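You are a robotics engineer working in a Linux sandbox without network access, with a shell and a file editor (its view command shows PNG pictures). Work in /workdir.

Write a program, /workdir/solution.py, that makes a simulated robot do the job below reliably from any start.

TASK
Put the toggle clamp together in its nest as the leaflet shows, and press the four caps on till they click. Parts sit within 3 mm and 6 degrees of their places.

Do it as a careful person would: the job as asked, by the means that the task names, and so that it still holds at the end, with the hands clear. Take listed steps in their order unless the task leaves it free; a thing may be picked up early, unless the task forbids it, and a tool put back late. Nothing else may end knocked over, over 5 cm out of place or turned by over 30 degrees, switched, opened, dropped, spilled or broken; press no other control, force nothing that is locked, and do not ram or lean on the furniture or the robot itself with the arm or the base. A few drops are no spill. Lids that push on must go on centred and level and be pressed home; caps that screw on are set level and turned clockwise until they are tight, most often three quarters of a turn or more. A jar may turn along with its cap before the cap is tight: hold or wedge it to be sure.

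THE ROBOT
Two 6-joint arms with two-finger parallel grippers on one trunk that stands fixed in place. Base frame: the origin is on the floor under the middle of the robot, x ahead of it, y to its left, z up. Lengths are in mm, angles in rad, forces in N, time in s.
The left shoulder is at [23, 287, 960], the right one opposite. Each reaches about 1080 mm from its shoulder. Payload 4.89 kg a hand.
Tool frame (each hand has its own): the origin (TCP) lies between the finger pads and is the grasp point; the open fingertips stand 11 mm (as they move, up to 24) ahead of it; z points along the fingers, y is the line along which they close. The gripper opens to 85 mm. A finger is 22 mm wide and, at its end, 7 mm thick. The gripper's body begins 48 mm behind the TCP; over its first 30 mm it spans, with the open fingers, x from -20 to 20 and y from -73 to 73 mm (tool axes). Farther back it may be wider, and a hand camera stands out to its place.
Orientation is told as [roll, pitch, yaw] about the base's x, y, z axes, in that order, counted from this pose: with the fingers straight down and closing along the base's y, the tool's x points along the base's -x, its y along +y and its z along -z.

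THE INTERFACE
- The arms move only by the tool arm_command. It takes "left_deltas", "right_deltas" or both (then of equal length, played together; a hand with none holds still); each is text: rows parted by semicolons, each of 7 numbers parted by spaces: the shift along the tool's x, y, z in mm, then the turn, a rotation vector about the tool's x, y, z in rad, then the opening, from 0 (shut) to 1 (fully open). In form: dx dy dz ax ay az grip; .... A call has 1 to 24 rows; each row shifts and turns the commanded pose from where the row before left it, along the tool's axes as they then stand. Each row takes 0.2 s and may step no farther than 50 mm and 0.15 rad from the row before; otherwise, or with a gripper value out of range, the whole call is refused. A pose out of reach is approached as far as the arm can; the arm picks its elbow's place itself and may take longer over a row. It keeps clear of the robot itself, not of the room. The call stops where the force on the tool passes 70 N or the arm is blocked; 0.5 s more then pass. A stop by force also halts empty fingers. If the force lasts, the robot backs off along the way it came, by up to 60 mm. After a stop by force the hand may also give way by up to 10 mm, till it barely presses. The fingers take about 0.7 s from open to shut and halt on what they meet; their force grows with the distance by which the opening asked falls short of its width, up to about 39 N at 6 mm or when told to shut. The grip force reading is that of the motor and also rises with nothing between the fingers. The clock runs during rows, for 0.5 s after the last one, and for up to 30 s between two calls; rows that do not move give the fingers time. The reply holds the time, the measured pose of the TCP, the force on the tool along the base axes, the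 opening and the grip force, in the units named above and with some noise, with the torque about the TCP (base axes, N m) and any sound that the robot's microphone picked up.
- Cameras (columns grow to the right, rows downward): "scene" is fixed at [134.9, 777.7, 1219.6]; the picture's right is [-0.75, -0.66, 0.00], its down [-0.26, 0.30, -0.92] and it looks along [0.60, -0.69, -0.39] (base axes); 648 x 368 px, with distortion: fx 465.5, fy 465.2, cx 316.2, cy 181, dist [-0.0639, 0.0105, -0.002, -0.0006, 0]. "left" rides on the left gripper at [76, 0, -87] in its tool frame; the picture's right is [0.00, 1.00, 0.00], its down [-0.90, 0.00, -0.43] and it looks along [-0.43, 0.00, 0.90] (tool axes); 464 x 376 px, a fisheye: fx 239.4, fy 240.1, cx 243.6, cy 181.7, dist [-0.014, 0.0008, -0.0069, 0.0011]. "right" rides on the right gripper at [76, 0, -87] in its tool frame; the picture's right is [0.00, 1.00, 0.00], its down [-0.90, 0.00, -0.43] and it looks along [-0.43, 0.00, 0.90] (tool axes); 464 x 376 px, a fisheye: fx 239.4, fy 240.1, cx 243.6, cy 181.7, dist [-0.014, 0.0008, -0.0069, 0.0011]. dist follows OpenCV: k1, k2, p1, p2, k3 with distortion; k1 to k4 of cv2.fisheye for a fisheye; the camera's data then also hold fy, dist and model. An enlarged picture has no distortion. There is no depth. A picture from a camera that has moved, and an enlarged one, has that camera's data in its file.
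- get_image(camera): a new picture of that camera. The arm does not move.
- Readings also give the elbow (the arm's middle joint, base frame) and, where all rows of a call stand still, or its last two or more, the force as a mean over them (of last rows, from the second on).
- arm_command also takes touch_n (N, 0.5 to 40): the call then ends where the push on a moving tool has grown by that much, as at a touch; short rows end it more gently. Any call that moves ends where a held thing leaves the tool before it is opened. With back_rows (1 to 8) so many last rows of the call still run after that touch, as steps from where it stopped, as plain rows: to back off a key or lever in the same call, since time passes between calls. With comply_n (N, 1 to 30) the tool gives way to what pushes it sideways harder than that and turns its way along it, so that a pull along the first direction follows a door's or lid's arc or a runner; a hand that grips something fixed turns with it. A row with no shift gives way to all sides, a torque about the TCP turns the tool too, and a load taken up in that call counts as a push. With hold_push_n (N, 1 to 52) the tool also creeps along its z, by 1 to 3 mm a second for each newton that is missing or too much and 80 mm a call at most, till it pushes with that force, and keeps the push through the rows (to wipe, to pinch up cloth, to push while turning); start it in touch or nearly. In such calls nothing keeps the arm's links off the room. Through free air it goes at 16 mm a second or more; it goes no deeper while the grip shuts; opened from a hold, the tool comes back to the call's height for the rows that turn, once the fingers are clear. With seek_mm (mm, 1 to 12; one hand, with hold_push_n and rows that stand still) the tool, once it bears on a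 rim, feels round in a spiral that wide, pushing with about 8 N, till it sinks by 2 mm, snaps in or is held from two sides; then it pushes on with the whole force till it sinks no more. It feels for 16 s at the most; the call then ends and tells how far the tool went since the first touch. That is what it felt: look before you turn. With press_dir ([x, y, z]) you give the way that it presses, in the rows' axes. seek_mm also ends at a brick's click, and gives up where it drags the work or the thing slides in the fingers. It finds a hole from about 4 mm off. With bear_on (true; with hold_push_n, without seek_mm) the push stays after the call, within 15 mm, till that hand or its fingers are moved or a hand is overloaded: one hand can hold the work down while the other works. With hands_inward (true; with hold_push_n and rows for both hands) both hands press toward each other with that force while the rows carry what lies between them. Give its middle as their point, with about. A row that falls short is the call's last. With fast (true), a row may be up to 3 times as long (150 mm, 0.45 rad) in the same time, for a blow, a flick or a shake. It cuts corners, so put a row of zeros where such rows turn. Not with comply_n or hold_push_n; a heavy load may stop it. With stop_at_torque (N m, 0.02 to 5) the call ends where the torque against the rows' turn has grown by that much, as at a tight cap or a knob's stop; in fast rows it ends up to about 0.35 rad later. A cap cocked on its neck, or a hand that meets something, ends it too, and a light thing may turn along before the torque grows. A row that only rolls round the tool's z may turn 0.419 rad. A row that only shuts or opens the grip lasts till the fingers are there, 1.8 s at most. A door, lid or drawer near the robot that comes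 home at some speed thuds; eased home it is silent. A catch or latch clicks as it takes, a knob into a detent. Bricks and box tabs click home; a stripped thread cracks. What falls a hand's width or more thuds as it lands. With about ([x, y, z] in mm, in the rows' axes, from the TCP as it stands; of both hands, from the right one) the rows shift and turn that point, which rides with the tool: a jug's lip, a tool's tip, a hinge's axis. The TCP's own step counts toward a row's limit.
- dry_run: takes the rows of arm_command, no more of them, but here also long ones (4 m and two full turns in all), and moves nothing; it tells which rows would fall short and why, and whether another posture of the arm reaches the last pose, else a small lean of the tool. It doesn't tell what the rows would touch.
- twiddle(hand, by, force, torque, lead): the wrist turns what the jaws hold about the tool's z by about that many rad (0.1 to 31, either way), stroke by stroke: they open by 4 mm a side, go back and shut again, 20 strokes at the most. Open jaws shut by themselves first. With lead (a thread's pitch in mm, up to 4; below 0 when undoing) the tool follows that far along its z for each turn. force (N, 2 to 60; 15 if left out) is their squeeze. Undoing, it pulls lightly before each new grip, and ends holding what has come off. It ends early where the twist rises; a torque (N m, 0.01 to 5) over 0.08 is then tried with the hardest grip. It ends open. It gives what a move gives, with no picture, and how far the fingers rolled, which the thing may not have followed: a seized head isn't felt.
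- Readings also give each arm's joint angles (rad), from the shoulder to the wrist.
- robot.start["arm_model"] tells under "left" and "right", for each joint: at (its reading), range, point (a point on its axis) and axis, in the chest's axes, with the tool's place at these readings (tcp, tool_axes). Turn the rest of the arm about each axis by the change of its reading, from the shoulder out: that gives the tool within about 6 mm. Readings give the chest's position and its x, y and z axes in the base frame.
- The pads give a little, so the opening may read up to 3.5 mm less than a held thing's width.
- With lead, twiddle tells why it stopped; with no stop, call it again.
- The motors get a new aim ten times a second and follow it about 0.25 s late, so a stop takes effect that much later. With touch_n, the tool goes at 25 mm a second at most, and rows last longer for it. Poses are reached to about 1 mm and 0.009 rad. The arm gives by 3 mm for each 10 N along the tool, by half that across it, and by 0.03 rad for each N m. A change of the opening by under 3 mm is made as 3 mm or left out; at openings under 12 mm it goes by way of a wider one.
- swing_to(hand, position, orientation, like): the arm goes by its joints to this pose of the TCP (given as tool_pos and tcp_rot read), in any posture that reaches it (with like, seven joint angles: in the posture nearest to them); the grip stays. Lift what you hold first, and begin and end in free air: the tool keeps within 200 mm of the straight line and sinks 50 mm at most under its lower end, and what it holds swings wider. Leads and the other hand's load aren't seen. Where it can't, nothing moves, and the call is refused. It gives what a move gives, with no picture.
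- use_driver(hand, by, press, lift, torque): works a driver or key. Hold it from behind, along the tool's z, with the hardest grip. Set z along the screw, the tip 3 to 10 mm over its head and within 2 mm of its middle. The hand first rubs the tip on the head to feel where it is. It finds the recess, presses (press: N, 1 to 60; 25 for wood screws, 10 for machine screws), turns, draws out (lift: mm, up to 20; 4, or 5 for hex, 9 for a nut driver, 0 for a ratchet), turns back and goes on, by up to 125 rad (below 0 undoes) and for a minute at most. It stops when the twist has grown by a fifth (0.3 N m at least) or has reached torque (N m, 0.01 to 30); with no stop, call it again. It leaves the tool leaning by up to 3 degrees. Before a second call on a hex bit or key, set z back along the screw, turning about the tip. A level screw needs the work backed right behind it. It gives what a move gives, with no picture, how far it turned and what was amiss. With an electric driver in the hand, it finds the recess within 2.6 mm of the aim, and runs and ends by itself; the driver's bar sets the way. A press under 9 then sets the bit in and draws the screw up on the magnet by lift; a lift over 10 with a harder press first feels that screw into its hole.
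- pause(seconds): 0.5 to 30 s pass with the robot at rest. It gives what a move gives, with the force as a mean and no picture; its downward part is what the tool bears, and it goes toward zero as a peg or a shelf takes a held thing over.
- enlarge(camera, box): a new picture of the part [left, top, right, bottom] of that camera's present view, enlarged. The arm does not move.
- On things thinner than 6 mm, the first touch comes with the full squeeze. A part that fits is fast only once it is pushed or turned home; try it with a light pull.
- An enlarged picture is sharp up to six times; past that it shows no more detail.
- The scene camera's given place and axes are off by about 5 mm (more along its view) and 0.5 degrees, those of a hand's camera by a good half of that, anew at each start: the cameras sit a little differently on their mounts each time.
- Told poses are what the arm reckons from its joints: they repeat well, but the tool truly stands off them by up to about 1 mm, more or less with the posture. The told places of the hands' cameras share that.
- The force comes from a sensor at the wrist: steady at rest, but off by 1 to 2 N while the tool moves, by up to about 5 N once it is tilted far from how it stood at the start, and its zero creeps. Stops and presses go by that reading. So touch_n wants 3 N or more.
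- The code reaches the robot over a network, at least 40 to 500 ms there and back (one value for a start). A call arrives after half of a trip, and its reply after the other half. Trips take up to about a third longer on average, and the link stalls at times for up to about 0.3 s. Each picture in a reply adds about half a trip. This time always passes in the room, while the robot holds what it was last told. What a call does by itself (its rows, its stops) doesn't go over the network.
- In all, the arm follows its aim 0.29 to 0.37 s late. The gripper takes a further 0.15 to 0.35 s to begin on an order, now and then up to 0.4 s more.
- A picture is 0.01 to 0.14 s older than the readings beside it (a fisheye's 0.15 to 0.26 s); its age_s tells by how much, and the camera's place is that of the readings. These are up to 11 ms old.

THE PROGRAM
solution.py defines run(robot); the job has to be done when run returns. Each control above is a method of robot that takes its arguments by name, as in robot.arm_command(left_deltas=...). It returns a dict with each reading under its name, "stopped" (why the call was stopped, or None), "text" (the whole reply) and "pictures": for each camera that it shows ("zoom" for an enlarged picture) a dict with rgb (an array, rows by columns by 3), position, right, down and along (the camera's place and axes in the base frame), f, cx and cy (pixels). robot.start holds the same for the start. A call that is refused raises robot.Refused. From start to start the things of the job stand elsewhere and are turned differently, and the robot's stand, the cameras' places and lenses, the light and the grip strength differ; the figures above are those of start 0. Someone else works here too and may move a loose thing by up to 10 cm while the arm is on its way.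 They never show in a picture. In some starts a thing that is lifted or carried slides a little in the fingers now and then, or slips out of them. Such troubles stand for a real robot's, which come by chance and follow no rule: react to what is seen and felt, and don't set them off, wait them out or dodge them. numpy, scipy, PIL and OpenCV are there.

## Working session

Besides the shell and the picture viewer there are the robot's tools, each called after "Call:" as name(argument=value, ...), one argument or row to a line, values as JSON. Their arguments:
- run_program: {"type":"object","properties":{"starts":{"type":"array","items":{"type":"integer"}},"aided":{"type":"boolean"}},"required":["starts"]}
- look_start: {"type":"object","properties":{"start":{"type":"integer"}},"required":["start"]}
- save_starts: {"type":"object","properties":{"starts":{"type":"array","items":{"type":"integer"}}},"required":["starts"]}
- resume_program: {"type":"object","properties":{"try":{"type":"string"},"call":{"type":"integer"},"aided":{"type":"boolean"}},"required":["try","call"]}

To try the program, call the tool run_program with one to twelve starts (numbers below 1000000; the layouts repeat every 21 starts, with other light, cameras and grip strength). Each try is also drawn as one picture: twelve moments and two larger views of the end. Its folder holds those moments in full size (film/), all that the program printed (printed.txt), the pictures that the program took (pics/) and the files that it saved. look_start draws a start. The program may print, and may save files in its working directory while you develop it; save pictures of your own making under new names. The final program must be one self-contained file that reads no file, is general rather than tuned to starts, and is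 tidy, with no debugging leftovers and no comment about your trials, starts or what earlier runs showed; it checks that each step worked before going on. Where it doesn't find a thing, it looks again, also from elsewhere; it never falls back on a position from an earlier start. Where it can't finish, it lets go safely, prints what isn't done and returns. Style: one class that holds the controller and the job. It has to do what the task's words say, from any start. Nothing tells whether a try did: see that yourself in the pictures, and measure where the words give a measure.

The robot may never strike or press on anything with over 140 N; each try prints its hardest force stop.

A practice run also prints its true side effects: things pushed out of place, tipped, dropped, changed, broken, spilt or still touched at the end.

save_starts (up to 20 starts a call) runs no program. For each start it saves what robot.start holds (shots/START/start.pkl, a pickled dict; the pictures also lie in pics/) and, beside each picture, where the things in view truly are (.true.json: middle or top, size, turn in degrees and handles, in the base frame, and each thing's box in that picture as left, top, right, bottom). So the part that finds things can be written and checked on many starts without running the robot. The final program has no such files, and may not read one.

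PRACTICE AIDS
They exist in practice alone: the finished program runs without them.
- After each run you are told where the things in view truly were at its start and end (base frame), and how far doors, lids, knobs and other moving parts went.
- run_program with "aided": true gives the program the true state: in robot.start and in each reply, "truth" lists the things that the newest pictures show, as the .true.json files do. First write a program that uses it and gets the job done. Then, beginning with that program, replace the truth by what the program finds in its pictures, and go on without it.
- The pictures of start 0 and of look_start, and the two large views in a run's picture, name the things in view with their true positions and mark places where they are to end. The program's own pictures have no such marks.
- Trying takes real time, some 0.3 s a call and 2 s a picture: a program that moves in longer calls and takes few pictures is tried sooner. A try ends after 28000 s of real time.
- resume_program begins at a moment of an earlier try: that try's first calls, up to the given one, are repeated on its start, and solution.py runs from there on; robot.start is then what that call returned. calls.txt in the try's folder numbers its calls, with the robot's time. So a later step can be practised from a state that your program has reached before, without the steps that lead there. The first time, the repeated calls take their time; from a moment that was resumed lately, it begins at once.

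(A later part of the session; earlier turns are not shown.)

```bash
cd /workdir && cat src/10_head.py
```

```text
"""Assemble the toggle clamp in its nest, in the order of the leaflet.

Lengths are in mm, angles in rad and poses are 4 x 4 matrices. The nest's frame has its origin on the
plate under socket A, x along the plate toward the spindle's block, y away from the label and z up.
"""
from functools import cache, reduce
from itertools import product
from types import SimpleNamespace

import cv2
import numpy as np
from scipy.optimize import least_squares
from scipy.spatial.transform import Rotation

HANDS = ("right", "left")
UP = np.array([0.0, 0.0, 1.0])
FINGERS_DOWN = np.diag([-1.0, 1.0, -1.0])
FULL_GAP = 85.0
NOMINAL_BENCH_HEIGHT = 740.0
BENCH_BROWN = np.array([144.0, 109.0, 86.0])
WALL_GAP = 10.0  # between the bench and the walls
LEAFLET_OUTLINE, LEAFLET_SLOPE = ((-210, 0), (210, 0), (210, 297), (-210, 297)), np.radians(60)
STAND_MIDDLE, STAND_EXTENT = (0, 148.5, -150), (210, 148.5, 150)  # the leaflet and all behind it, in its frame
PLATE = 8.0  # thickness of the nest's plate and of the parts board
SOCKETS = {"A": (0.0, 0.0), "B": (-1.0, 33.0), "C": (0.0, 68.0), "D": (50.0, 66.0)}
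SOCKET_FLOOR, PIN_TIP = 13.0, 49.0
FIXTURES, SMALL = ("board", "rest"), ("pin", "bush", "cap")
TILTS = {"pin": (0, 95.8), "bush": (0, 90), "cap": (0, 90), "lower cheek": (-9,), "spindle": (92,)}  # at rest, degrees
ROUND = (*SMALL, "spindle")
GRIPS = {  # a point between the pads, the turn that lays y along the closing line, the width, the faces' extents in x and z
    "pin": [((0, 0, 19), (0, 0, 0), 8, (0, 0), (-12, 12))],
    "bush": [((0, 0, 6), (0, 0, 0), 14, (0, 0), (-6, 6))],
    "cap": [((0, 0, 6), (0, 0, 0), 16, (0, 0), (-6, 5.5))],
    "spindle": [((0, 0, -39), (0, 0, 0), 8, (0, 0), (-20, 20))],
    "link": [((0, 17.5, 4), (0, 0, np.pi / 2), 19, (-17, 17), (-4, 2))],
    "lower cheek": [((9, -1.5, 2), (0, 0, 0), 35, (-18, 16), (-2, 2))],
    "upper cheek": [((32, -17, 12), (0, 0, 0), 4, (-30, 30), (-8, 7))],
    "arm": [((x, -1.7, 6), (0, 0, 0), 22.5, (-20, 20), (-6, 6)) for x in (40, 60)],
    "handle": [((-0.2, 7, 6), (0, 0, np.pi / 2), 23.7, (-12, 13), (-6, 6))],
}
ROUGH_GRIPS = {  # good enough to shift a part, not to fit it
    "bush": [((0, 0, 6), (np.pi / 2, 0, 0), 12, (-5, 5), (-5, 5))],
    "cap": [((0, 0, 6.5), (np.pi / 2, 0, 0), 13, (-2, 2), (-2, 2))],
    "arm": [((x, -1.7, 6), (0, 0, 0), 22.5, (-20, 20), (-6, 6)) for x in (22, 80, 100)],
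    "handle": [((-66, 33, 6), (0, 0, 0), 22, (-20, 12), (-7, 7))],
    "lower cheek": [((0, y, 2), (bank, 0, 0), width, (-9, 25), (top - 4, top))
                    for bank, y, width, top in ((-0.3, -1.5, 36, -3), (-0.14, -1.5, 36, 0), (0.14, -2, 37, 0), (0.3, -3, 38, -3))],
}
SLANTS = ((0, 0.6, -1), (0.6, 0, -1), (-0.6, 0, -1))  # lines of sight for checking the work
SEAT_SPREADS = ((0.7, 0.7, 1.5, 0.01, 0.01, 0.015), (2, 2, 8, 0.15, 0.15, 0.03))  # of a part that is, and is not, seated
CAMERA_SPREAD = (2, 2, 3, 0.005, 0.005, 0.005)  # how far a hand camera may sit from its told place
PLAY = 3.0  # between each open finger and the part
TOUCH = 4.0  # N
CRUISE = 72.0  # no part reaches this height, so hands travel above it
TIME_LIMIT = 3000.0  # s

ARM_BASE = {"left": np.array([60.0, 420.0, 960.0]), "right": np.array([60.0, -420.0, 960.0])}
WRIST_OFFSET = {"left": -134.0, "right": 134.0}
UPPER_ARM, FOREARM, WRIST_LINK, WRIST_TO_TCP = 425.0, 392.0, 100.0, 242.0
ARM_RADIUS = 62.0
TUCKED = (-0.2, 1.9, 0.0, 0.0)  # shoulder, elbow, pitch and bank of an arm that is drawn back


# ---------------------------------------------------------------- poses

def turn(x=0.0, y=0.0, z=0.0):
    """The rotation matrix of a rotation vector."""
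    return cv2.Rodrigues(np.array([x, y, z], float))[0]


def angles(rotation):
    """The rotation vector of a rotation matrix."""
    return Rotation.from_matrix(rotation).as_rotvec()


def pose(place=(0, 0, 0), rotation=np.eye(3)):
    result = np.eye(4)
    result[:3, :3], result[:3, 3] = rotation, place
    return result


def shifted(poses, by):
    result = np.array(poses)
    result[..., :3, 3] += by
    return result


def carry(frame, points):
    return np.asarray(points, float) @ frame[:3, :3].T + frame[:3, 3]


def carry_all(frames, points):
    return points @ frames[:, :3, :3].transpose(0, 2, 1) + frames[:, None, :3, 3]


def unit(vectors):
    return vectors / np.maximum(np.linalg.norm(vectors, axis=-1, keepdims=True), 1e-9)


def ramp(values, low, high):
    return np.clip((values - low) / (high - low), 0, 1)


def circle(count):
    return np.arange(count) * 2 * np.pi / count


def disc(radius):
    return np.uint8(np.hypot(*np.mgrid[-int(radius):int(radius) + 1, -int(radius):int(radius) + 1]) <= radius + 0.3)


inverse = np.linalg.inv
length = np.linalg.norm


def seat(socket, z, rotation=np.eye(3)):
    return pose((*SOCKETS[socket], z), rotation)


STEPS = [*(("pin", seat(socket, SOCKET_FLOOR)) for socket in "ABCD"),
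         ("lower cheek", seat("A", 20)), ("link", seat("B", 20, turn(z=-1 / 35))),
         ("bush", seat("A", 24)), ("bush", seat("D", 24)),
         ("handle", seat("A", 24)), ("arm", seat("C", 24)),
         ("link", seat("B", 36, turn(z=-1 / 35))), ("upper cheek", seat("A", 36)),
         *(("cap", seat(socket, 40)) for socket in "ABCD"),
         ("spindle", pose((130.4, 66, 30), turn(x=-np.pi / 2)))]


# ---------------------------------------------------------------- shapes

def trace(corners, step, closed=True):
    """Evenly spread points along a polygon, and its direction at each."""
    corners = np.asarray(corners, float)
    points, ways = [], []
    for a, b in zip(corners if closed else corners[:-1], np.roll(corners, -1, 0)):
        count = max(1, round(length(b - a) / step))
        points.append(a + (np.arange(count)[:, None] + 0.5) / count * (b - a))
        ways.append(np.tile(unit(b - a), (count, 1)))
    return np.vstack(points), np.vstack(ways)


def ring(radius, centre=(0, 0), count=24):
    return np.add(centre, radius * np.c_[np.cos(circle(count)), np.sin(circle(count))])


def box(x0, x1, y0, y1):
    return [(x0, y0), (x1, y0), (x1, y1), (x0, y1)]


def at_height(points, z):
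    return np.c_[points, np.full(len(points), float(z))]


def stencil(outlines):
    """A test for points that lie clearly within the first outline and outside the others."""
    low, high = np.min(outlines[0], 0) - 1, np.max(outlines[0], 0) + 1
    scale = min(8.0, 900 / max(high - low))
    mask = np.zeros(np.ceil((high - low) * scale).astype(int)[::-1], np.uint8)
    for index, outline in enumerate(outlines):
        cv2.fillPoly(mask, [np.int32((np.array(outline) - low) * scale * 16)], int(index == 0), shift=4)
    mask = cv2.erode(mask, np.ones((5, 5), np.uint8)).astype(bool)

    def within(x, y):
        column = np.clip((x - low[0]) * scale + 0.5, 0, mask.shape[1] - 1).astype(int)
        return mask[np.clip((y - low[1]) * scale + 0.5, 0, mask.shape[0] - 1).astype(int), column]
    return within


def prism(colour, outline, z0, z1, holes=(), step=2.5, rims=None):
    """A plate with round holes (x, y, radius). Its edges at the heights rims are looked for in pictures."""
    loops = [np.array(outline, float)] + [ring(r, (x, y)) for x, y, r in holes]
    within = stencil(loops)
    low, high = loops[0].min(0), loops[0].max(0)
    grain = max(0.7, max(high - low) / 450)
    x, y = np.meshgrid(np.arange(low[0], high[0], grain), np.arange(low[1], high[1], grain))
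    face = np.c_[x.ravel(), y.ravel()][within(x, y).ravel()]
    wall = np.vstack([trace(loop, grain)[0] for loop in loops])
    skin = [at_height(face, z0), at_height(face, z1)] + [at_height(wall, z) for z in np.arange(z0, z1 + 0.1, 0.8)]
    edges = [(at_height(p, z), at_height(way, 0)) for p, way in (trace(loop, step) for loop in loops)
             for z in ((z0, z1) if rims is None else rims)]
    return SimpleNamespace(colour=colour, skin=np.vstack(skin), edges=edges, flanks=[],
                           holds=lambda p: within(p[..., 0], p[..., 1]) & (p[..., 2] > z0 + 0.2) & (p[..., 2] < z1 - 0.2))


def lathe(colour, profile, rims, centre=(0, 0)):
    """A turned body: its profile (radius, z) runs up the outside; the rims are looked for in pictures."""
    profile = np.array(profile, float)
    within = stencil([profile if profile[:, 0].min() > 0 else np.where(profile == 0, (-2, 0), profile)])
    skin = [at_height(ring(r, centre, int(9 * r) + 1), z) for r, z in trace(profile, 0.7)[0] if r > 0]
    edges = []
    for r, z in rims:
        points, ways = trace(ring(r, centre, max(12, round(4 * r))), np.inf)
        edges.append((at_height(centre + r * unit(points - centre), z), at_height(ways, 0)))
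    flanks = [trace((a, b), 1.5, False) for a, b in zip(profile, profile[1:]) if b[1] - a[1] > 2.5 and a[0] > 0]
    return SimpleNamespace(colour=colour, skin=np.vstack(skin), edges=edges, flanks=flanks, centre=np.array(centre),
                           holds=lambda p: within(np.hypot(p[..., 0] - centre[0], p[..., 1] - centre[1]), p[..., 2]))


def thinned(points, step):
    return points[np.unique(np.round(points / step) @ (1, 4096, 4096 ** 2), return_index=True)[1]]


def shape(*solids):
    skin = np.vstack([solid.skin for solid in solids])
    middle = (skin.min(0) + skin.max(0)) / 2
    edges = [edge for solid in solids for edge in solid.edges]
    return SimpleNamespace(solids=solids, skin=skin, middle=middle, radius=length(skin - middle, axis=1).max(),
                           sparse=thinned(skin, 3),
                           points=np.vstack([e[0] for e in edges]), ways=np.vstack([e[1] for e in edges]))


def post(radius, top, centre):
    return lathe("dark", [(0, 0), (radius, 0), (radius, top), (0, top)], [(radius, top)], centre)


def build_shapes():
    """The parts and fixtures, each in its own frame. A flat part's origin lies under one of its holes."""
    cheek = [(-17, -19), (67, -19), (67, 16), (63.2, 72), (56.2, 79.5), (44, 79.5), (37, 72), (25, 16), (-9, 16), (-17, 8)]
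    cheek_holes = [(0, 0, 4.4), (50, 66, 4.4)]
    flange = box(-17, 67, -19, -15)
    link = [(9.5 * np.cos(a), 9.5 * np.sin(a) + (35 if k < 9 else 0))
            for k, a in enumerate(np.r_[np.linspace(0, np.pi, 9), np.linspace(np.pi, 2 * np.pi, 9)])]
    arm = [(-11, -5), (-4, -13), (126, -13), (126, 9), (-4, 10), (-11, 5)]
    handle = [(-12, -5), (-5.5, -12), (5, -12), (12, -5), (11.5, 39), (5.5, 45), (-12, 45), (-12, 41), (-50.5, 40.5),
              (-50.5, 25.5), (-12, 21)]
    sleeve = [(-135, 25), (-132, 22), (-53.5, 22), (-50.5, 25), (-50.5, 41), (-53.5, 44), (-132, 44), (-135, 41)]
    socket = [(0, 0), (10.4, 0), (10.4, 20), (6.9, 20), (6.9, SOCKET_FLOOR), (0, SOCKET_FLOOR)]
    nut = [(4, 0), (6.8, 0), (6.8, 6.7), (4, 6.7)]
    return {
        "pin": shape(lathe("brass", [(0, 0), (6.55, 0), (6.55, 6.1), (4, 6.1), (4, 31), (2.25, 36), (0, 36)],
                           [(6.55, 0), (6.55, 6.1), (2.25, 36)])),
        "bush": shape(lathe("bronze", [(4.4, 0), (7, 0), (7, 12), (4.4, 12)],
                            [(6.9, 0.2), (6.9, 11.8), (4.7, 0.2), (4.7, 11.8)])),
        "cap": shape(lathe("dark", [(4.3, 0), (8, 0), (8, 11.5), (4, 12.7), (0, 13), (0, 11), (4.3, 11)],
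                           [(7.9, 0.1), (8, 11.5), (4.5, 0)])),
        "link": shape(prism("brass", link, 0, 4, [(0, 0, 4.4), (0, 35, 4.4)], step=2)),
        "lower cheek": shape(prism("steel", cheek, 0, 4, cheek_holes, rims=[4]),
                             prism("steel", flange, -15, 0.5, rims=[-15], step=5)),
        "upper cheek": shape(prism("steel", cheek, 0, 4, cheek_holes, rims=[4]),
                             prism("steel", flange, 3.5, 19, rims=[19], step=4)),
        "arm": shape(prism("steel", arm, 0, 12, [(0, 0, 4.4), (50, -2, 7.4)], rims=[12]),
                     prism("steel", box(125, 136, -13, 9), 0, 2, rims=[]),
                     prism("steel", box(134.8, 144, -13, 9), 0, 12, rims=[12])),
        "handle": shape(prism("steel", handle, 0, 12, [(0, 0, 7.4), (-1, 33, 4.4)], rims=[12], step=2),
                        prism("red", sleeve, -3, 15, rims=[13.5], step=6)),
        "spindle": shape(lathe("dark", [(0, -83), (8, -83), (10, -81), (10, -65), (6, -60), (0, -60)], [(8, -83), (6, -60)]),
                         lathe("steel", [(0, -61), (4, -61), (4, 25.3), (0, 25.3)], [(3.8, 25.3)]),
                         *(lathe("steel", np.add(nut, (0, z)), [(6.5, z), (6.5, z + 6.7)]) for z in (-18.4, 11.7))),
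        "nest": shape(prism("blue", box(-145, 159.5, -40, 100), -PLATE, 0, rims=[-0.3], step=8),
                      *(lathe("dark", socket, [(10.37, 20), (6.9, 20)], centre) for centre in SOCKETS.values()),
                      post(7, 20.4, (49.2, 5.1)), post(7, 24.3, (97.4, 66.1)), post(8, 20.8, (-100, 33.4)),
                      prism("dark", box(118.3, 141.9, -9.7, 2.3), 0, 19.8, rims=[19.8]),
                      prism("steel", box(-114, -36, -34, -16), -1, 0.2, rims=[]),
                      *(prism("dark", ring(7, centre), 0, 6, rims=[]) for centre in product((-133, 149), (-28, 88.5)))),
        "board": shape(prism("wood", box(-100, 100, -85, 85), 0, PLATE, rims=[PLATE], step=8),
                       *(prism("wood", box(-4, 96, y - 3, y + 3), 0, 18, rims=[18], step=8) for y in (44, 66)),
                       *(prism("steel", ring(3, (x, 56), 8), 0, 18, rims=[18]) for x in (-74, -29))),
        "rest": shape(prism("wood", box(-120, 120, -50, 50), 0, 4, rims=[4], step=8),
                      *(prism("wood", box(-120, 120, y - 4, y + 4), 0, 24, rims=[24], step=8) for y in (-30, 12))),
        "bench": shape(prism("bench", box(-590, 610, -220, 480), -PLATE - 3, -PLATE, rims=[-PLATE], step=20)),
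        "leaflet": shape(prism("steel", LEAFLET_OUTLINE, -3, 0, rims=[0], step=8)),
    }


def fingertip(gap):
    """How far the fingertips stand ahead of the TCP at an opening."""
    return np.sqrt(57.15 ** 2 - (gap / 2 - 5.8) ** 2) - 32.55


def gripper_boxes(gap):
    """The gripper as boxes [[low corner], [high corner]] in the tool's frame."""
    tip, inner = fingertip(gap), gap / 2
    finger = np.array([[(-11, inner, tip - 37.5), (11, inner + 7, tip)],
                       [(-7.5, inner + 6, tip - 42), (7.5, inner + 13.5, tip - 6)],
                       [(-19.5, inner, tip - 65), (19.5, inner + 16, tip - 38)],
                       [(-14, inner + 14, tip - 70), (14, inner + 34, tip - 44)]])
    body = [[(-20, -42, -100), (20, 42, -48)], [(-14, -73, -95), (14, 73, -52)], [(-38, -38, -215), (38, 38, -100)],
            [(-57, -17, -122), (-28, 17, -82)], [(38, -6, -127), (70, 6, -103)], [(65, -15, -118), (98, 15, -83)]]
    return np.concatenate([finger, np.sort(finger * (1, -1, 1), axis=1), body])


def box_skin(corners, step):
    axes = [np.linspace(a, b, int(np.ceil((b - a) / step)) + 1) for a, b in zip(*corners)]
    points = np.stack(np.meshgrid(*axes), -1).reshape(-1, 3)
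    return points[((points == corners[0]) | (points == corners[1])).any(1)]


@cache
def gripper_skin(width):
    """Points on the gripper, both shut on a part of this width and opened around it."""
    return np.vstack([box_skin(corners, step) for gap in (width, width + 2 * PLAY)
                      for corners, step in zip(gripper_boxes(gap), 2 * [4, 5, 8, 9] + 6 * [14])])


@cache
def gripper_hull(gap):
    """Fewer points on the gripper, at one opening."""
    return thinned(np.vstack([box_skin(corners, 20) for corners in gripper_boxes(gap)]), 10)


def fingertip_corners(width):
    sides = (-width / 2 - PLAY - 7, -width / 2, width / 2, width / 2 + PLAY + 7)
    return at_height(np.array(list(product((-11, 0, 11), sides))), fingertip(width + 2 * PLAY))


def holds_for(name, form, grip, handicap):
    """The poses of the tool, in a part's frame, that take it by a grip, and what speaks against each."""
    centre, axes, width, along, up = grip[0], turn(*grip[1]), *grip[2:]
    leans = circle(48) if name in ROUND else np.radians(np.arange(-45, 46, 5))
    pad = np.array(list(product(np.arange(-9, 9.1, 2.25), (0.4, 1.2, 2.2, 3.3, 4.5, 6, 8.5, 11))))
    faces = np.mgrid[along[0]:along[1] + 0.1:1, 0:1, up[0]:up[1] + 0.1:0.5].reshape(3, -1).T
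    body = (thinned(form.skin, 2) - centre) @ axes
    body = body[np.abs(body[:, 1]) < width / 2 + 40]
    boxes = gripper_boxes(width + 2 * PLAY)[[0, 1, 2, 8]] + [(-1.5, 0, 0), (1.5, 0, 0.5)]
    boxes[0, 0, 1] -= PLAY - 0.9
    tools, costs = [], []
    for rotation in turns(leans, 1) @ FINGERS_DOWN:
        places = np.c_[pad[:, 0], 0 * pad[:, 0], fingertip(width) - pad[:, 1]]
        touched, skin = faces @ rotation + places[:, None], body @ rotation + places[:, None]
        bite = np.minimum(11 - np.abs(touched[..., 0]), fingertip(width) - touched[..., 2])
        skin[..., 1] = np.abs(skin[..., 1])
        free = ~np.any([((skin > low) & (skin < high)).all(2).any(1) for low, high in boxes], 0)
        for place, depth in zip(places[free & (bite.max(1) > 1.95)], bite[free & (bite.max(1) > 1.95)]):
            contact = faces[depth > 0.3]
            lever = length(centre + axes @ contact.mean(0) - form.sparse.mean(0))
            costs.append(handicap + 2 / depth.max() + 5 / (length(np.ptp(contact, axis=0)) + 0.5) + lever / 100)
            tools.append(pose(centre, axes @ rotation) @ pose(-place))
    flips = [np.eye(4)] if name in ROUND else [np.eye(4), pose(rotation=turn(z=np.pi))]
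    return SimpleNamespace(tools=np.vstack([tools @ flip for flip in flips]), costs=np.tile(costs, len(flips)), width=width)


def along_pads(tool):
    """The steepest way up that keeps to the plane of the finger pads."""
    return unit(UP - tool[2, 1] * tool[:3, 1])


def twins(name, frame):
    """The poses at which a part looks as it does at frame."""
    if name in ROUND:
        rolls = np.arctan2(frame[2, 1], frame[2, 0]) + np.array((0, -0.35, 0.35) if name in SMALL else (0,))
        spins = circle(48) if abs(frame[2, 2]) > 0.7 else np.r_[rolls, rolls + np.pi]
        frames = np.array([frame @ pose(rotation=turn(z=spin)) for spin in spins])
        return np.vstack([frames, frames @ pose((0, 0, 12), turn(y=np.pi))]) if name == "bush" else frames
    return np.array([frame, frame @ pose((0, 35, 0), turn(z=np.pi))] if name == "link" else [frame])


def outline_from(form, eye):
    """The edges and flanks of a shape, seen from eye (in the shape's frame): points and directions."""
    points, ways = [form.points], [form.ways]
    for solid in form.solids:
        for spots, slopes in solid.flanks:
            off = eye[:2] - solid.centre
            cosine = (spots[:, 0] + slopes[:, 0] / slopes[:, 1] * (eye[2] - spots[:, 1])) / max(length(off), 1e-6)
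            seen = np.abs(cosine) < 0.9
            for side in (-1, 1):
                azimuth = np.arctan2(off[1], off[0]) + side * np.arccos(cosine[seen])
                out = np.c_[np.cos(azimuth), np.sin(azimuth)]
                points.append(np.c_[solid.centre + out * spots[seen, :1], spots[seen, 1]])
                ways.append(np.c_[out * slopes[seen, :1], slopes[seen, 1]])
    return np.vstack(points), np.vstack(ways)


def pose_gap(form, first, second):
    """How far a shape's points lie apart at two poses, at the most. A round shape's spin does not count."""
    points = form.sparse * UP if all(solid.flanks for solid in form.solids) else form.sparse
    return length(carry(first, points) - carry(second, points), axis=1).max()


def lies_in(part, seat):
    """Whether a part lies in a seat. The upper cheek tips about its two pins till the caps hold it down."""
    if part.name == "upper cheek":
        holes = at_height([SOCKETS["A"], SOCKETS["D"]], 0)
        return length(carry(part.frame, holes) - carry(seat, holes), axis=1).max() < 4.5
    if part.name in ROUND:
        return pose_gap(part.form, seat, part.frame) < 3
    turned = length(angles(part.frame[:3, :3] @ seat[:3, :3].T))
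    return length(middle_of(part) - carry(seat, part.form.middle)) < 3 and turned < np.radians(5)


def hidden_by(form, frame, points, eye):
    """Which of the points a shape at the pose frame hides from eye."""
    back = inverse(frame)
    points, eye = carry(back, points), carry(back, eye)
    steps = np.r_[0.7, 1.3, np.arange(2, 16), np.arange(16, 75, 2.5)]
    rays = points[:, None] + steps[:, None] * unit(eye - points)[:, None]
    return np.any([solid.holds(rays).any(1) for solid in form.solids], 0)


# ---------------------------------------------------------------- pictures

def camera_pose(picture):
    axes = Rotation.from_matrix(np.c_[picture["right"], picture["down"], picture["along"]])
    return pose(picture["position"], axes.as_matrix())


def project(view, points):
    """The pixels at which a view shows points."""
    x, y, z = np.moveaxis((points - view.camera[:3, 3]) @ view.camera[:3, :3], -1, 0)
    if view.model == "fisheye":
        r = np.hypot(x, y) + 1e-9
        angle = np.minimum(np.arctan2(r, z), 1.4)
        scale = angle * np.polyval(np.r_[view.dist[::-1], 1], angle ** 2) / r
        x, y = x * scale, y * scale
    else:
        x, y = x / np.maximum(z, 1), y / np.maximum(z, 1)
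        if view.model == "radial":
            k1, k2, p1, p2, k3 = view.dist
            r2 = np.minimum(x * x + y * y, 2)
            scale = 1 + r2 * (k1 + r2 * (k2 + r2 * k3))
            x, y = x * scale + 2 * p1 * x * y + p2 * (r2 + 2 * x * x), y * scale + p1 * (r2 + 2 * y * y) + 2 * p2 * x * y
    return np.stack([view.cx + view.fx * x, view.cy + view.fy * y], -1)


def sample(image, pixels):
    pixels = np.float32(pixels)
    return cv2.remap(image, pixels[..., 0], pixels[..., 1], cv2.INTER_LINEAR, borderMode=cv2.BORDER_REPLICATE)


def behind_gripper(view, points, margin=1.0):
    """Which of the points the camera's own gripper hides."""
    hidden = np.zeros(len(points), bool)
    if view.tool is None:
        return hidden
    back = inverse(view.tool)
    eye = carry(back, view.camera[:3, 3])
    way = carry(back, points) - eye
    near = way[:, 0] < -0.5 * way[:, 2]
    way = way[near]
    boxes = gripper_boxes(view.gap)[:10] + margin * np.array([(-1, -0.7, -1), (1, 0.7, 1)])
    crossings = (boxes[:, :, None] - eye) / np.where(np.abs(way) < 1e-6, 1e-6, way)
    enter, leave = crossings.min(1).max(-1), crossings.max(1).min(-1)
    hidden[near] = ((enter < leave) & (enter < 1) & (leave > 0)).any(0)
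    return hidden


def in_picture(view, pixels):
    height, width = view.rgb.shape[:2]
    inside = (pixels > 2).all(-1) & (pixels[..., 0] < width - 3) & (pixels[..., 1] < height - 3)
    if view.model == "fisheye":
        inside &= length(pixels - (view.cx, view.cy), axis=-1) < 0.98 * view.fx
    return inside


def visible(view, points):
    return in_picture(view, project(view, points)) & ~behind_gripper(view, points)
```

```bash
cd /workdir && cat src/20_vision.py src/30_motion.py
```

```text
def on_level(view, pixels, z):
    """The points at the height z that an enlarged picture shows at pixels."""
    pixels = np.asarray(pixels, float)
    rays = np.c_[(pixels - (view.cx, view.cy)) / (view.fx, view.fy), np.ones(len(pixels))] @ view.camera[:3, :3].T
    return view.camera[:3, 3] + rays * (z - view.camera[2, 3]) / np.minimum(rays[:, 2:], -0.05)


def plan_view(view, centre, half, step):
    """The picture as laid on the level of centre (rows along y, columns along x), and where it shows that level."""
    x, y = np.meshgrid(*(np.arange(-round(h / step), round(h / step) + 1) * step for h in np.broadcast_to(half, 2)))
    points = np.stack([x, y, 0 * x], -1) + centre
    pixels_per_step = step * view.fx / length(centre - view.camera[:3, 3])
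    image = cv2.GaussianBlur(view.smooth, (0, 0), 0.4 * pixels_per_step) if pixels_per_step > 1.5 else view.smooth
    return sample(image, project(view, points)), visible(view, points.reshape(-1, 3)).reshape(x.shape)


def tints(view, colours):
    """How much redder, bluer and brighter colours are than the bench top in the same camera."""
    red, green, blue = np.moveaxis(np.log(colours + 4) - view.bench_colour, -1, 0)
    return red - green, blue - green, (red + green + blue) / 3


def likeness(view, colours, material):
    """How much colours look like a material, from 0 to 1. Metal may glare and lose its colour."""
    warm, cool, bright = tints(view, colours)
    grey = ramp(cool - warm, 0.04, 0.14) * ramp(cool - warm, 0.64, 0.52)
    return {
        "bench": lambda: ramp(np.hypot(warm, cool), 0.16, 0.08) * ramp(np.abs(bright), 0.45, 0.3),
        "blue": lambda: ramp(cool - warm, 0.45, 0.62) * ramp(cool, 0.15, 0.3),
        "wood": lambda: ramp(cool, -0.04, -0.11) * ramp(cool, -0.45, -0.35) * ramp(np.abs(warm), 0.2, 0.12),
        "brass": lambda: np.maximum(ramp(cool, -0.26, -0.38) * ramp(warm, 0.22, 0.12),
                                    ramp(warm, -0.05, -0.12) * ramp(cool, 0.1, -0.02) * ramp(bright, -0.3, 0)),
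        "bronze": lambda: np.maximum(ramp(warm, 0.04, 0.14) * ramp(warm, 0.7, 0.55), 0.6 * ramp(bright, 0.3, 0.5)),
        "red": lambda: ramp(warm, 0.25, 0.5),
        "dark": lambda: np.maximum(grey * ramp(bright, 0.2, 0), ramp(bright, -0.45, -0.75) * ramp(warm, 0.1, 0.03)),
        "steel": lambda: grey * ramp(bright, -0.2, 0.15) * ramp(cool, -0.03, 0.04),
    }[material]()


def woodiness(view, points):
    """How many more of the points a view shows as wood than as bench top."""
    pixels = project(view, points)
    colours = sample(view.smooth, pixels[None])[0]
    return (likeness(view, colours, "wood") - likeness(view, colours, "bench"))[in_picture(view, pixels)].sum()


def silhouette(view, points, shrink):
    """The pixels that points of a skin cover in a picture shrunk to about a pixel a millimetre."""
    height, width = np.round(np.multiply(view.rgb.shape[:2], shrink)).astype(int)
    columns, rows = np.round((project(view, points) + 0.5) * shrink - 0.5).astype(int).T
    inside = (columns >= 0) & (columns < width) & (rows >= 0) & (rows < height)
    mask = np.zeros((height, width), np.uint8)
    mask[rows[inside], columns[inside]] = 1
    return cv2.morphologyEx(mask, cv2.MORPH_CLOSE, disc(2))


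def standing_out(features, surface):
    """Where a surface's pixels differ in colour from what lies around them, shadows and stains aside."""
    if surface.sum() < 50:
        return np.zeros_like(surface)
    around = typical = np.median(features[surface], 0)
    for limit in (0.17, 0.11, 0.085):
        off = features - around
        odd = length(off[..., :2], axis=2) * (1 + np.abs(off[..., 2])) + 0.25 * np.maximum(off[..., 2] - 0.15, 0) > limit
        plain = np.float32(surface & ~odd)[..., None]
        sums = cv2.blur(np.dstack([features * plain, plain]), (45, 45)) + 0.02 * np.r_[typical, 1]
        around = sums[..., :3] / sums[..., 3:]
    return odd & surface


def edge_matches(view, points, ways, reach):
    """For points on a shape's edges: the picture's best edge within reach (px), its normal and its strength."""
    pixels = project(view, points)
    along = unit(project(view, points + 0.1 * ways) - pixels)
    normal = along[:, ::-1] * (-1, 1)
    steps = np.arange(-np.ceil(reach) - 1.5, np.ceil(reach) + 1.6, 0.5)
    across = pixels[:, None] + steps[:, None] * normal[:, None]
    profile = np.mean([sample(view.smooth, across + k * along[:, None]) for k in (-1.5, 0, 1.5)], 0)
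    slope, steps = length(profile[:, 4:] - profile[:, :-4], axis=2), steps[2:-2]
    peaks = (slope[:, 1:-1] >= slope[:, :-2]) & (slope[:, 1:-1] >= slope[:, 2:])
    merit = peaks * np.sqrt(slope[:, 1:-1]) * np.exp(-0.8 * (steps[1:-1] / reach) ** 2)
    best, rows = merit.argmax(1) + 1, np.arange(len(points))
    before, peak, after = (slope[rows, best + k] for k in (-1, 0, 1))
    offset = steps[best] + 0.25 * np.clip((before - after) / np.minimum(before - 2 * peak + after, -1e-6), -2, 2)
    contrast = peak / (profile[rows, best + 2].mean(1) + 20)
    return pixels + offset[:, None] * normal, normal, ramp(contrast, 0.03, 0.14) * peaks.any(1)


def unhidden(view, points, things):
    """Which of the points a view shows, with these things in the way."""
    seen = visible(view, points)
    for thing in things:
        if seen.any():
            seen[seen] = ~hidden_by(thing.form, thing.frame, points[seen], view.camera[:3, 3])
    return seen


def seen_outline(view, thing, others=()):
    points, ways = outline_from(thing.form, carry(inverse(thing.frame), view.camera[:3, 3]))
    points, ways = carry(thing.frame, points), ways @ thing.frame[:3, :3].T
    seen = unhidden(view, points, [thing, *others])
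    seen &= np.abs((unit(points - view.camera[:3, 3]) * ways).sum(1)) < 0.97
    return points[seen], ways[seen]


def middle_of(thing):
    return carry(thing.frame, thing.form.middle)


def pixels_per_mm(view, point):
    return view.fx / length(point - view.camera[:3, 3])


def fit(thing, views, spread, reaches, others=(), axes=np.eye(3), camera_spread=None):
    """Move a thing till its edges lie on those in the views, looking for them within the reaches (mm) in turn.

    spread tells how far it may be off along and about the axes. With camera_spread the views' common camera is
    moved as well.
    """
    spread = np.r_[spread, np.full(6, 1e-6) if camera_spread is None else camera_spread]
    start, centre, cameras = thing.frame, middle_of(thing), [view.camera for view in views]
    change = np.zeros(12)
    for reach in reaches:
        rows, misses, weights = [], [], []
        for view in views:
            points, ways = seen_outline(view, thing, others)
            if len(points) < 5:
                continue
            scale = pixels_per_mm(view, centre)
            reach_px = max(1.5, reach * scale)
            found, normal, strength = edge_matches(view, points, ways, reach_px)
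            pixels = project(view, points)
            pull = np.stack([((project(view, points + 0.1 * e) - pixels) * normal).sum(1) for e in np.eye(3)], 1) * 10
            eye, lens = view.camera[:3, 3], view.camera[:3, :3]
            rows.append(np.c_[pull @ axes, np.cross(points - centre, pull) @ axes,
                              -pull @ lens, -np.cross(points - eye, pull) @ lens] / (0.45 * reach_px))
            misses.append(((found - pixels) * normal).sum(1) / (0.45 * reach_px))
            weights.append(strength)
        if not rows:
            break
        rows, misses, weights, step = np.vstack(rows) * spread, np.hstack(misses), np.hstack(weights), np.zeros(12)
        for _ in range(5):
            weighted = rows.T * 0.3 * weights / (1 + (misses - rows @ step) ** 2) ** 1.5
            step = np.linalg.solve(weighted @ rows + np.eye(12), weighted @ misses - change / spread)
        change += step * spread
        thing.frame = pose(centre + axes @ change[:3], turn(*axes @ change[3:6])) @ pose(-centre) @ start
        if camera_spread is not None:
            for view, camera in zip(views, cameras):
                view.camera = camera @ pose(change[6:9], turn(*change[9:]))


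def agreement(view, thing, others=()):
    """How well a view bears out a thing: the shares of its edges and of its colours that are found."""
    points, ways = seen_outline(view, thing, others)
    if len(points) < 10:
        return 0.0, 0.0
    reach = max(1.5, 0.7 * pixels_per_mm(view, middle_of(thing)))
    found, _, strength = edge_matches(view, points, ways, reach)
    edges = np.mean(strength * (length(found - project(view, points), axis=1) <= reach))
    colours = []
    for solid in thing.form.solids:
        points = carry(thing.frame, solid.skin[::len(thing.form.skin) // 400 | 1])
        points = points[unhidden(view, points, [thing, *others])]
        if len(points):
            colours.append(likeness(view, sample(view.smooth, project(view, points)[None])[0], solid.colour))
    return edges, np.hstack(colours).mean() if colours else 0.0


def turn_cap(cap, views):
    """Turn a cap's pose end for end if the views show its dark hole at the other end."""
    shades = []
    for z, out in ((0, -1), (12.8, 1)):
        hole, rim = (carry(cap.frame, at_height(ring(radius), z)) for radius in (3.6, 5.6))
        ratios = [np.median(np.divide(*(sample(view.smooth, project(view, points)[None])[0].mean(1) + 10 for points in (hole, rim))))
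                  for view in views if visible(view, rim).all() and pixels_per_mm(view, rim[0]) > 1
                  and out * unit(view.camera[:3, 3] - rim[0]) @ cap.frame[:3, 2] > 0.5]
        shades.append(np.mean(ratios) if ratios else 0.8)
    if shades[1] < shades[0]:
        cap.frame = cap.frame @ pose((0, 0, 13), turn(x=np.pi))


def match(thing, views, near, far, others=(), axes=np.eye(3)):
    """Fit a thing that is most likely within the spread near of its pose, else within far.

    Return the share of its edges that the views then bear out.
    """
    start, centre = thing.frame, middle_of(thing)
    jolts = np.random.default_rng(0).normal(size=(24, 6)) * far * 0.7
    best = (-1.0, start)
    for spread, widest, jolt in [(near, 2, np.zeros(6)), *((far, widest, np.zeros(6)) for widest in (3, 6, 10)),
                                 *((far, 4, jolt) for jolt in jolts)]:
        thing.frame = pose(centre + axes @ jolt[:3], turn(*axes @ jolt[3:])) @ pose(-centre) @ start
        fit(thing, views, spread, np.geomspace(widest, 0.45, 4 + widest // 2), others, axes)
        edges, colours = np.mean([agreement(view, thing, others) for view in views], 0)
        if edges > best[0] + 0.04 and (colours > 0.2 or spread is near):
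            best = (edges, thing.frame)
        if best[0] > 0.86:
            break
    share, thing.frame = best
    return share


def search(view, form, postures, centre, reach, step):
    """Slide a shape, in each of its postures, over a view around centre; return (merit, pose), the best first."""
    eye, size = view.camera[:3, 3], int(1.25 * form.radius / step) + 5
    image, seen = plan_view(view, centre, np.round(np.divide(reach, step) + size) * step, step)
    dx, dy = (cv2.Sobel(image, cv2.CV_32F, *order) / (4 * (image.mean(2, keepdims=True) + 20)) for order in ((1, 0), (0, 1)))
    edge_maps = []
    for angle in circle(8)[:4]:
        across, along = (length(dx * np.cos(a) + dy * np.sin(a), axis=2) for a in (angle + np.pi / 2, angle))
        edge_maps.append(cv2.GaussianBlur(np.float32(ramp(across - along, 0.03, 0.25) * seen), (0, 0), 0.8))
    materials = {solid.colour for solid in form.solids}
    colour_maps = {m: np.float32(np.where(seen, likeness(view, image, m), 0.3)) for m in materials}
    skins = [(solid.colour, thinned(solid.skin, 0.7 * step)) for solid in form.solids]

    def cells(points):
        level = eye + (points - eye) * (centre[2] - eye[2]) / (points[:, 2:] - eye[2])
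        return (level - centre)[:, :2] / step + size

    def stamp(spots):
        columns, rows = np.clip(np.round(spots).astype(int), 0, 2 * size).T
        return np.bincount(rows * (2 * size + 1) + columns, minlength=(2 * size + 1) ** 2).reshape(2 * size + 1, -1)

    def slide(picture, template):
        return cv2.matchTemplate(picture, np.float32(template), cv2.TM_CCORR)

    results = []
    for posture in postures:
        frame = shifted(posture, (centre - carry(posture, form.middle)) * (1, 1, 0))
        points, ways = outline_from(form, carry(inverse(frame), eye))
        points, ways = carry(frame, points), ways @ frame[:3, :3].T
        shown = ~hidden_by(form, frame, points, eye)
        spots = cells(points[shown])
        heading = cells(points[shown] + ways[shown]) - spots
        bins = np.round(np.arctan2(heading[:, 1], heading[:, 0]) / (np.pi / 4)).astype(int) % 4
        merit = sum(slide(edge_maps[k], stamp(spots[bins == k])) for k in range(4)) / len(spots)
        areas = {m: sum(stamp(cells(carry(frame, skin))) for colour, skin in skins if colour == m) > 0 for m in materials}
        whole = np.any(list(areas.values()), 0)
        halo = cv2.dilate(np.uint8(whole), np.ones((7, 7), np.uint8)) > cv2.dilate(np.uint8(whole), np.ones((3, 3), np.uint8))
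        for m, area in areas.items():
            merit += slide(colour_maps[m], area / whole.sum() - 0.5 * halo / halo.sum() * area.sum() / whole.sum())
        best = np.unravel_index(merit.argmax(), merit.shape)
        results.append((merit[best], shifted(frame, np.r_[(best - (np.array(merit.shape) - 1) / 2)[::-1] * step, 0])))
    return sorted(results, key=lambda result: -result[0])


def fit_camera(nest, views):
    """Fit the nest to views of one hand camera along with that camera's seat, which is returned as a correction."""
    marks = at_height(np.array([*SOCKETS.values(), (97, 66), (49, 5)]), 20)
    cameras, sightings, yaws = [view.camera for view in views], [], np.arange(-0.06, 0.07, 0.02)
    for view in views:
        nest.frame = search(view, nest.form, [pose(rotation=turn(z=a)) for a in yaws], nest.form.middle * (1, 1, 0), 30, 1)[0][1]
        fit(nest, [view], (2, 2, 5, 0.004, 0.004, 0.02), (2.5, 2, 1.5, 1, 0.7))
        sightings.append(project(view, carry(nest.frame, marks)))
        yaws = angles(nest.frame[:3, :3])[2:]

    def misses(x):
        nest.frame = pose(x[:3], turn(z=x[3] / 400))
        for view, camera in zip(views, cameras):
            view.camera = camera @ pose(x[4:7], turn(*x[7:] / 400))
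        return np.r_[np.ravel([project(view, carry(nest.frame, marks)) for view in views]) - np.ravel(sightings), 0.2 * x[4:]]
    misses(least_squares(misses, np.zeros(10), loss="soft_l1").x)
    fit(nest, views, (3, 3, 3, 1e-4, 1e-4, 0.02), (1.2, 1, 0.7, 0.5, 0.5), camera_spread=CAMERA_SPREAD)
    return inverse(cameras[0]) @ views[0].camera


# ---------------------------------------------------------------- arms

def turns(angle, axis):
    return Rotation.from_rotvec(np.outer(angle, np.eye(3)[axis])).as_matrix()


def joints_for(hand, tools):
    """Azimuth, shoulder, elbow, pitch, bank and roll for poses in the base frame, and which are in easy reach."""
    wrist = tools[:, :3, 3] - WRIST_TO_TCP * tools[:, :3, 2] - ARM_BASE[hand]
    radius = np.sqrt(np.maximum(wrist[:, 0] ** 2 + wrist[:, 1] ** 2 - WRIST_OFFSET[hand] ** 2, 1))
    azimuth = np.arctan2(wrist[:, 1], wrist[:, 0]) - np.arctan2(WRIST_OFFSET[hand], radius)
    rest = turns(-azimuth, 2) @ tools[:, :3, :3] @ FINGERS_DOWN
    pitch, bank = np.arctan2(-rest[:, 0, 2], rest[:, 2, 2]), np.arcsin(np.clip(-rest[:, 1, 2], -1, 1))
    roll = np.arctan2(rest[:, 1, 0], rest[:, 1, 1])
    out, up = radius - WRIST_LINK * np.cos(pitch), wrist[:, 2] - WRIST_LINK * np.sin(pitch)
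    elbow = np.arccos(np.clip((out ** 2 + up ** 2 - UPPER_ARM ** 2 - FOREARM ** 2) / (2 * UPPER_ARM * FOREARM), -1, 1))
    shoulder = np.arctan2(out, up) - np.arctan2(FOREARM * np.sin(elbow), UPPER_ARM + FOREARM * np.cos(elbow))
    easy = (elbow > 0.28) & (elbow < 2.5) & (shoulder > -0.5) & (np.abs(roll) < 2.97) & (np.abs(bank) < 1.15)
    return np.c_[azimuth, shoulder, elbow, pitch, bank, roll], easy & (pitch > -0.8)


def arm_at(hand, joints):
    """The tool's poses and the centres of balls that enclose the arm, in the base frame."""
    azimuth, shoulder, elbow, pitch, bank, roll = joints.T
    heading = turns(azimuth, 2)
    out, side = heading[:, :, 0], heading[:, :, 1] * WRIST_OFFSET[hand]

    def link(size, from_vertical):
        return size * (np.sin(from_vertical)[:, None] * out + np.cos(from_vertical)[:, None] * UP)
    knee = ARM_BASE[hand] + link(UPPER_ARM, shoulder)
    knuckle = knee + link(FOREARM, shoulder + elbow)
    wrist = knuckle + side + link(WRIST_LINK, np.pi / 2 - pitch)
    tools = np.tile(np.eye(4), (len(joints), 1, 1))
    tools[:, :3, :3] = heading @ turns(-pitch, 1) @ turns(bank, 0) @ turns(roll, 2) @ FINGERS_DOWN
    tools[:, :3, 3] = wrist + WRIST_TO_TCP * tools[:, :3, 2]
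    return tools, np.stack([knee, (knee + knuckle) / 2, knuckle, knuckle + side, wrist, wrist + 60 * tools[:, :3, 2]], 1)


class ClampAssembler:
    """Finds the parts, plans how to hold them and fits them one by one. Poses are in the nest's frame."""

    def __init__(self, robot):
        self.robot = robot
        self.readings = robot.start
        self.shapes = build_shapes()
        self.holds, self.rough_holds = (
            {name: [holds_for(name, self.shapes[name], grip, handicap) for grip in table.get(name, ())] for name in GRIPS}
            for table, handicap in ((GRIPS, 0.0), (ROUGH_GRIPS, 0.4)))
        self.base = {camera: np.eye(4) for camera in (*HANDS, "scene")}  # the base frame, as each camera reckons it
        self.correction = {camera: np.eye(4) for camera in self.base}
        self.bench_colour = {camera: np.log(BENCH_BROWN) for camera in self.base}
        self.mount = {hand: inverse(self.tool(hand)) @ camera_pose(robot.start["pictures"][hand]) for hand in HANDS}
        self.aim = {hand: self.tool(hand) for hand in HANDS}  # the commanded poses, in the base frame
        self.gap = {hand: FULL_GAP for hand in HANDS}
        self.bench = None  # its least and greatest x and y
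        self.nest = self.thing("nest", np.eye(4))
        self.leaflet = None
        self.things = []
        self.hands = {}  # those that reach the nest, with the views by which each was calibrated
        self.held = None
        self.lost = []  # places where a part went missing
        self.setbacks = []  # poses of the tool at which taking or fitting a part failed
        self.clicks = 0

    def thing(self, name, frame):
        return SimpleNamespace(name=name, form=self.shapes[name], frame=frame, fitted=False, extra=False)

    # ------------------------------------------------------------ moving

    def tool(self, hand):
        rotation = Rotation.from_euler("xyz", self.readings[f"{hand}_tcp_rot"]).as_matrix() @ FINGERS_DOWN
        return self.base[hand] @ pose(self.readings[f"{hand}_tool_pos"], rotation)

    def opening(self, hand):
        return self.readings[f"{hand}_gripper_width"]

    def command(self, hand, steps, **options):
        """One call that shifts and turns the commanded pose by steps; return why it stopped, if it did."""
        rows = [(*step[:3, 3], *angles(step[:3, :3]), self.gap[hand] / FULL_GAP) for step in steps]
        text = ";".join(" ".join(f"{value:.5f}" for value in row) for row in rows)
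        self.readings = self.robot.arm_command(**{f"{hand}_deltas": text}, **options)
        self.clicks += sum(line.count("snap") for line in self.readings["text"].splitlines() if line.startswith("heard"))
        aim = reduce(np.matmul, steps, self.aim[hand])
        error = inverse(self.base[hand] @ aim) @ self.tool(hand)
        trust = 1 if self.readings["stopped"] or "hold_push_n" in options or length(error[:3, 3]) > 3 else 0.2
        self.aim[hand] = aim @ pose(trust * error[:3, 3], turn(*trust * angles(error[:3, :3])))
        return self.readings["stopped"]

    def send(self, hand, poses, **options):
        """Lead the tool through poses; return why it stopped, if it did."""
        return self.command(hand, inverse([self.base[hand] @ self.aim[hand], *poses[:-1]]) @ np.array(poses), **options)

    def stand(self, hand, rows=1, **options):
        return self.command(hand, [np.eye(4)] * rows, **options)

    def slide(self, hand, goal, step=40.0, **options):
        """Move in a straight line; return why it stopped, if it did."""
        start = self.tool(hand)
        shift, spin = goal[:3, 3] - start[:3, 3], angles(goal[:3, :3] @ start[:3, :3].T)
        count = int(max(min(length(shift) / step, 22), length(spin) / 0.13)) + 1
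        shares = np.arange(1, count + 1) / count
        return self.send(hand, [pose(start[:3, 3] + s * shift, turn(*s * spin) @ start[:3, :3]) for s in shares], **options)

    def press(self, hand, force, rows, **options):
        """Push straight down with a force."""
        down = self.tool(hand)[:3, :3].T @ -UP
        return self.stand(hand, rows, hold_push_n=force, press_dir=down.tolist(), **options)

    def set_gap(self, hand, gap):
        self.gap[hand] = gap
        self.stand(hand)

    def joints(self, hand, tools):
        return joints_for(hand, inverse(self.base[hand]) @ tools)

    def room_clearance(self, points):
        """How far points lie from the walls, which stand behind the bench and to its right, and from the leaflet's stand."""
        stand = np.abs(carry(inverse(self.leaflet.frame), points) - STAND_MIDDLE) - STAND_EXTENT
        walls = (self.bench[1] + WALL_GAP - points[..., :2]).min(-1)
        return np.minimum(walls, length(np.maximum(stand, 0), axis=-1) + np.minimum(stand.max(-1), 0) - 6)

    def arm_clearance(self, hand, joints, gap=FULL_GAP):
        """For postures: how clear of the room the arm and its gripper are, and the gripper's lowest height."""
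        tools, balls = arm_at(hand, joints)
        balls, hull = carry(self.base[hand], balls), carry_all(self.base[hand] @ tools, gripper_hull(gap))
        arm = np.minimum(self.room_clearance(balls), balls[..., 2] - 30).min(1) - ARM_RADIUS
        return np.minimum(arm, self.room_clearance(hull).min(1)), hull[..., 2].min(1)

    def route(self, hand, goal):
        """Poses that lead the tool to a goal by the arm's joints, clear of the room and of the parts."""
        ends = self.joints(hand, np.array([self.tool(hand), goal]))[0]
        gap = self.gap[hand] if self.held is None else self.held.width
        load = gripper_hull(gap)[:1] if self.held is None else carry(self.held.in_hand, thinned(self.held.form.sparse, 12))

        def margins(joints):
            room, lowest = self.arm_clearance(hand, joints, gap)
            carried = carry_all(self.base[hand] @ arm_at(hand, joints)[0], load)
            return np.c_[room, self.room_clearance(carried).min(1), lowest - CRUISE, carried[..., 2].min(1) - CRUISE]
        least = np.minimum(margins(ends).min(0) - 2, (8, 8, -4, -4))
        tucked = np.c_[ends[:, 0], np.tile(TUCKED, (2, 1)), ends[:, 5]]
        for first, second in sorted(product((0, 0.1, 0.25, 0.5, 1), repeat=2), key=sum):
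            stops = [ends[0], *(ends + np.array([[first], [second]]) * (tucked - ends)), ends[1]]
            joints = np.vstack([np.linspace(a, b, 60) for a, b in zip(stops, stops[1:])])
            if (margins(joints[::2]) >= least).all():
                tools = self.base[hand] @ arm_at(hand, joints)[0]
                turned = Rotation.from_matrix(tools[1:, :3, :3] @ tools[:-1, :3, :3].transpose(0, 2, 1)).magnitude()
                rows = np.r_[0, np.cumsum(np.maximum(length(np.diff(tools[:, :3, 3], axis=0), axis=1) / 42, turned / 0.13))]
                marks = np.linspace(0, rows[-1], int(rows[-1]) + 2)[1:]
                return list(self.base[hand] @ arm_at(hand, np.array([np.interp(marks, rows, q) for q in joints.T]).T)[0])
        raise RuntimeError(f"the {hand} arm has no free way")

    def travel(self, hand, goal):
        """Go to a goal through free air, with the other arm out of the way, and come to rest there."""
        other = HANDS[hand == "right"]
        for mover, end in ((other, self.parking(other)), (hand, goal)):
            if mover == other and length((self.tool(other) - end)[:3, 3]) < 20:
                continue
            poses = self.route(mover, end) + [end]
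            while poses:
                stopped = self.send(mover, poses[:24])
                if stopped and self.held is not None and self.opening(hand) < self.held.width / 2:
                    return
                if stopped or length((self.tool(mover) - poses[:24][-1])[:3, 3]) > 7:
                    raise RuntimeError(f"the {mover} arm did not get through ({stopped or 'it fell short'})")
                poses = poses[24:]

    def parking(self, hand):
        """A pose drawn back from the bench, turned as far outward as the room allows."""
        outward = -np.sign(WRIST_OFFSET[hand]) * np.arange(0.7, -0.8, -0.1)
        ahead = np.arctan2(*(inverse(self.base["scene"])[:2, 3] - ARM_BASE["left"][:2] * (1, 0))[::-1])
        joints = np.c_[ahead + outward, np.tile((*TUCKED, 0), (len(outward), 1))]
        return self.base[hand] @ arm_at(hand, joints)[0][np.argmax(self.arm_clearance(hand, joints)[0] > 40)]
```

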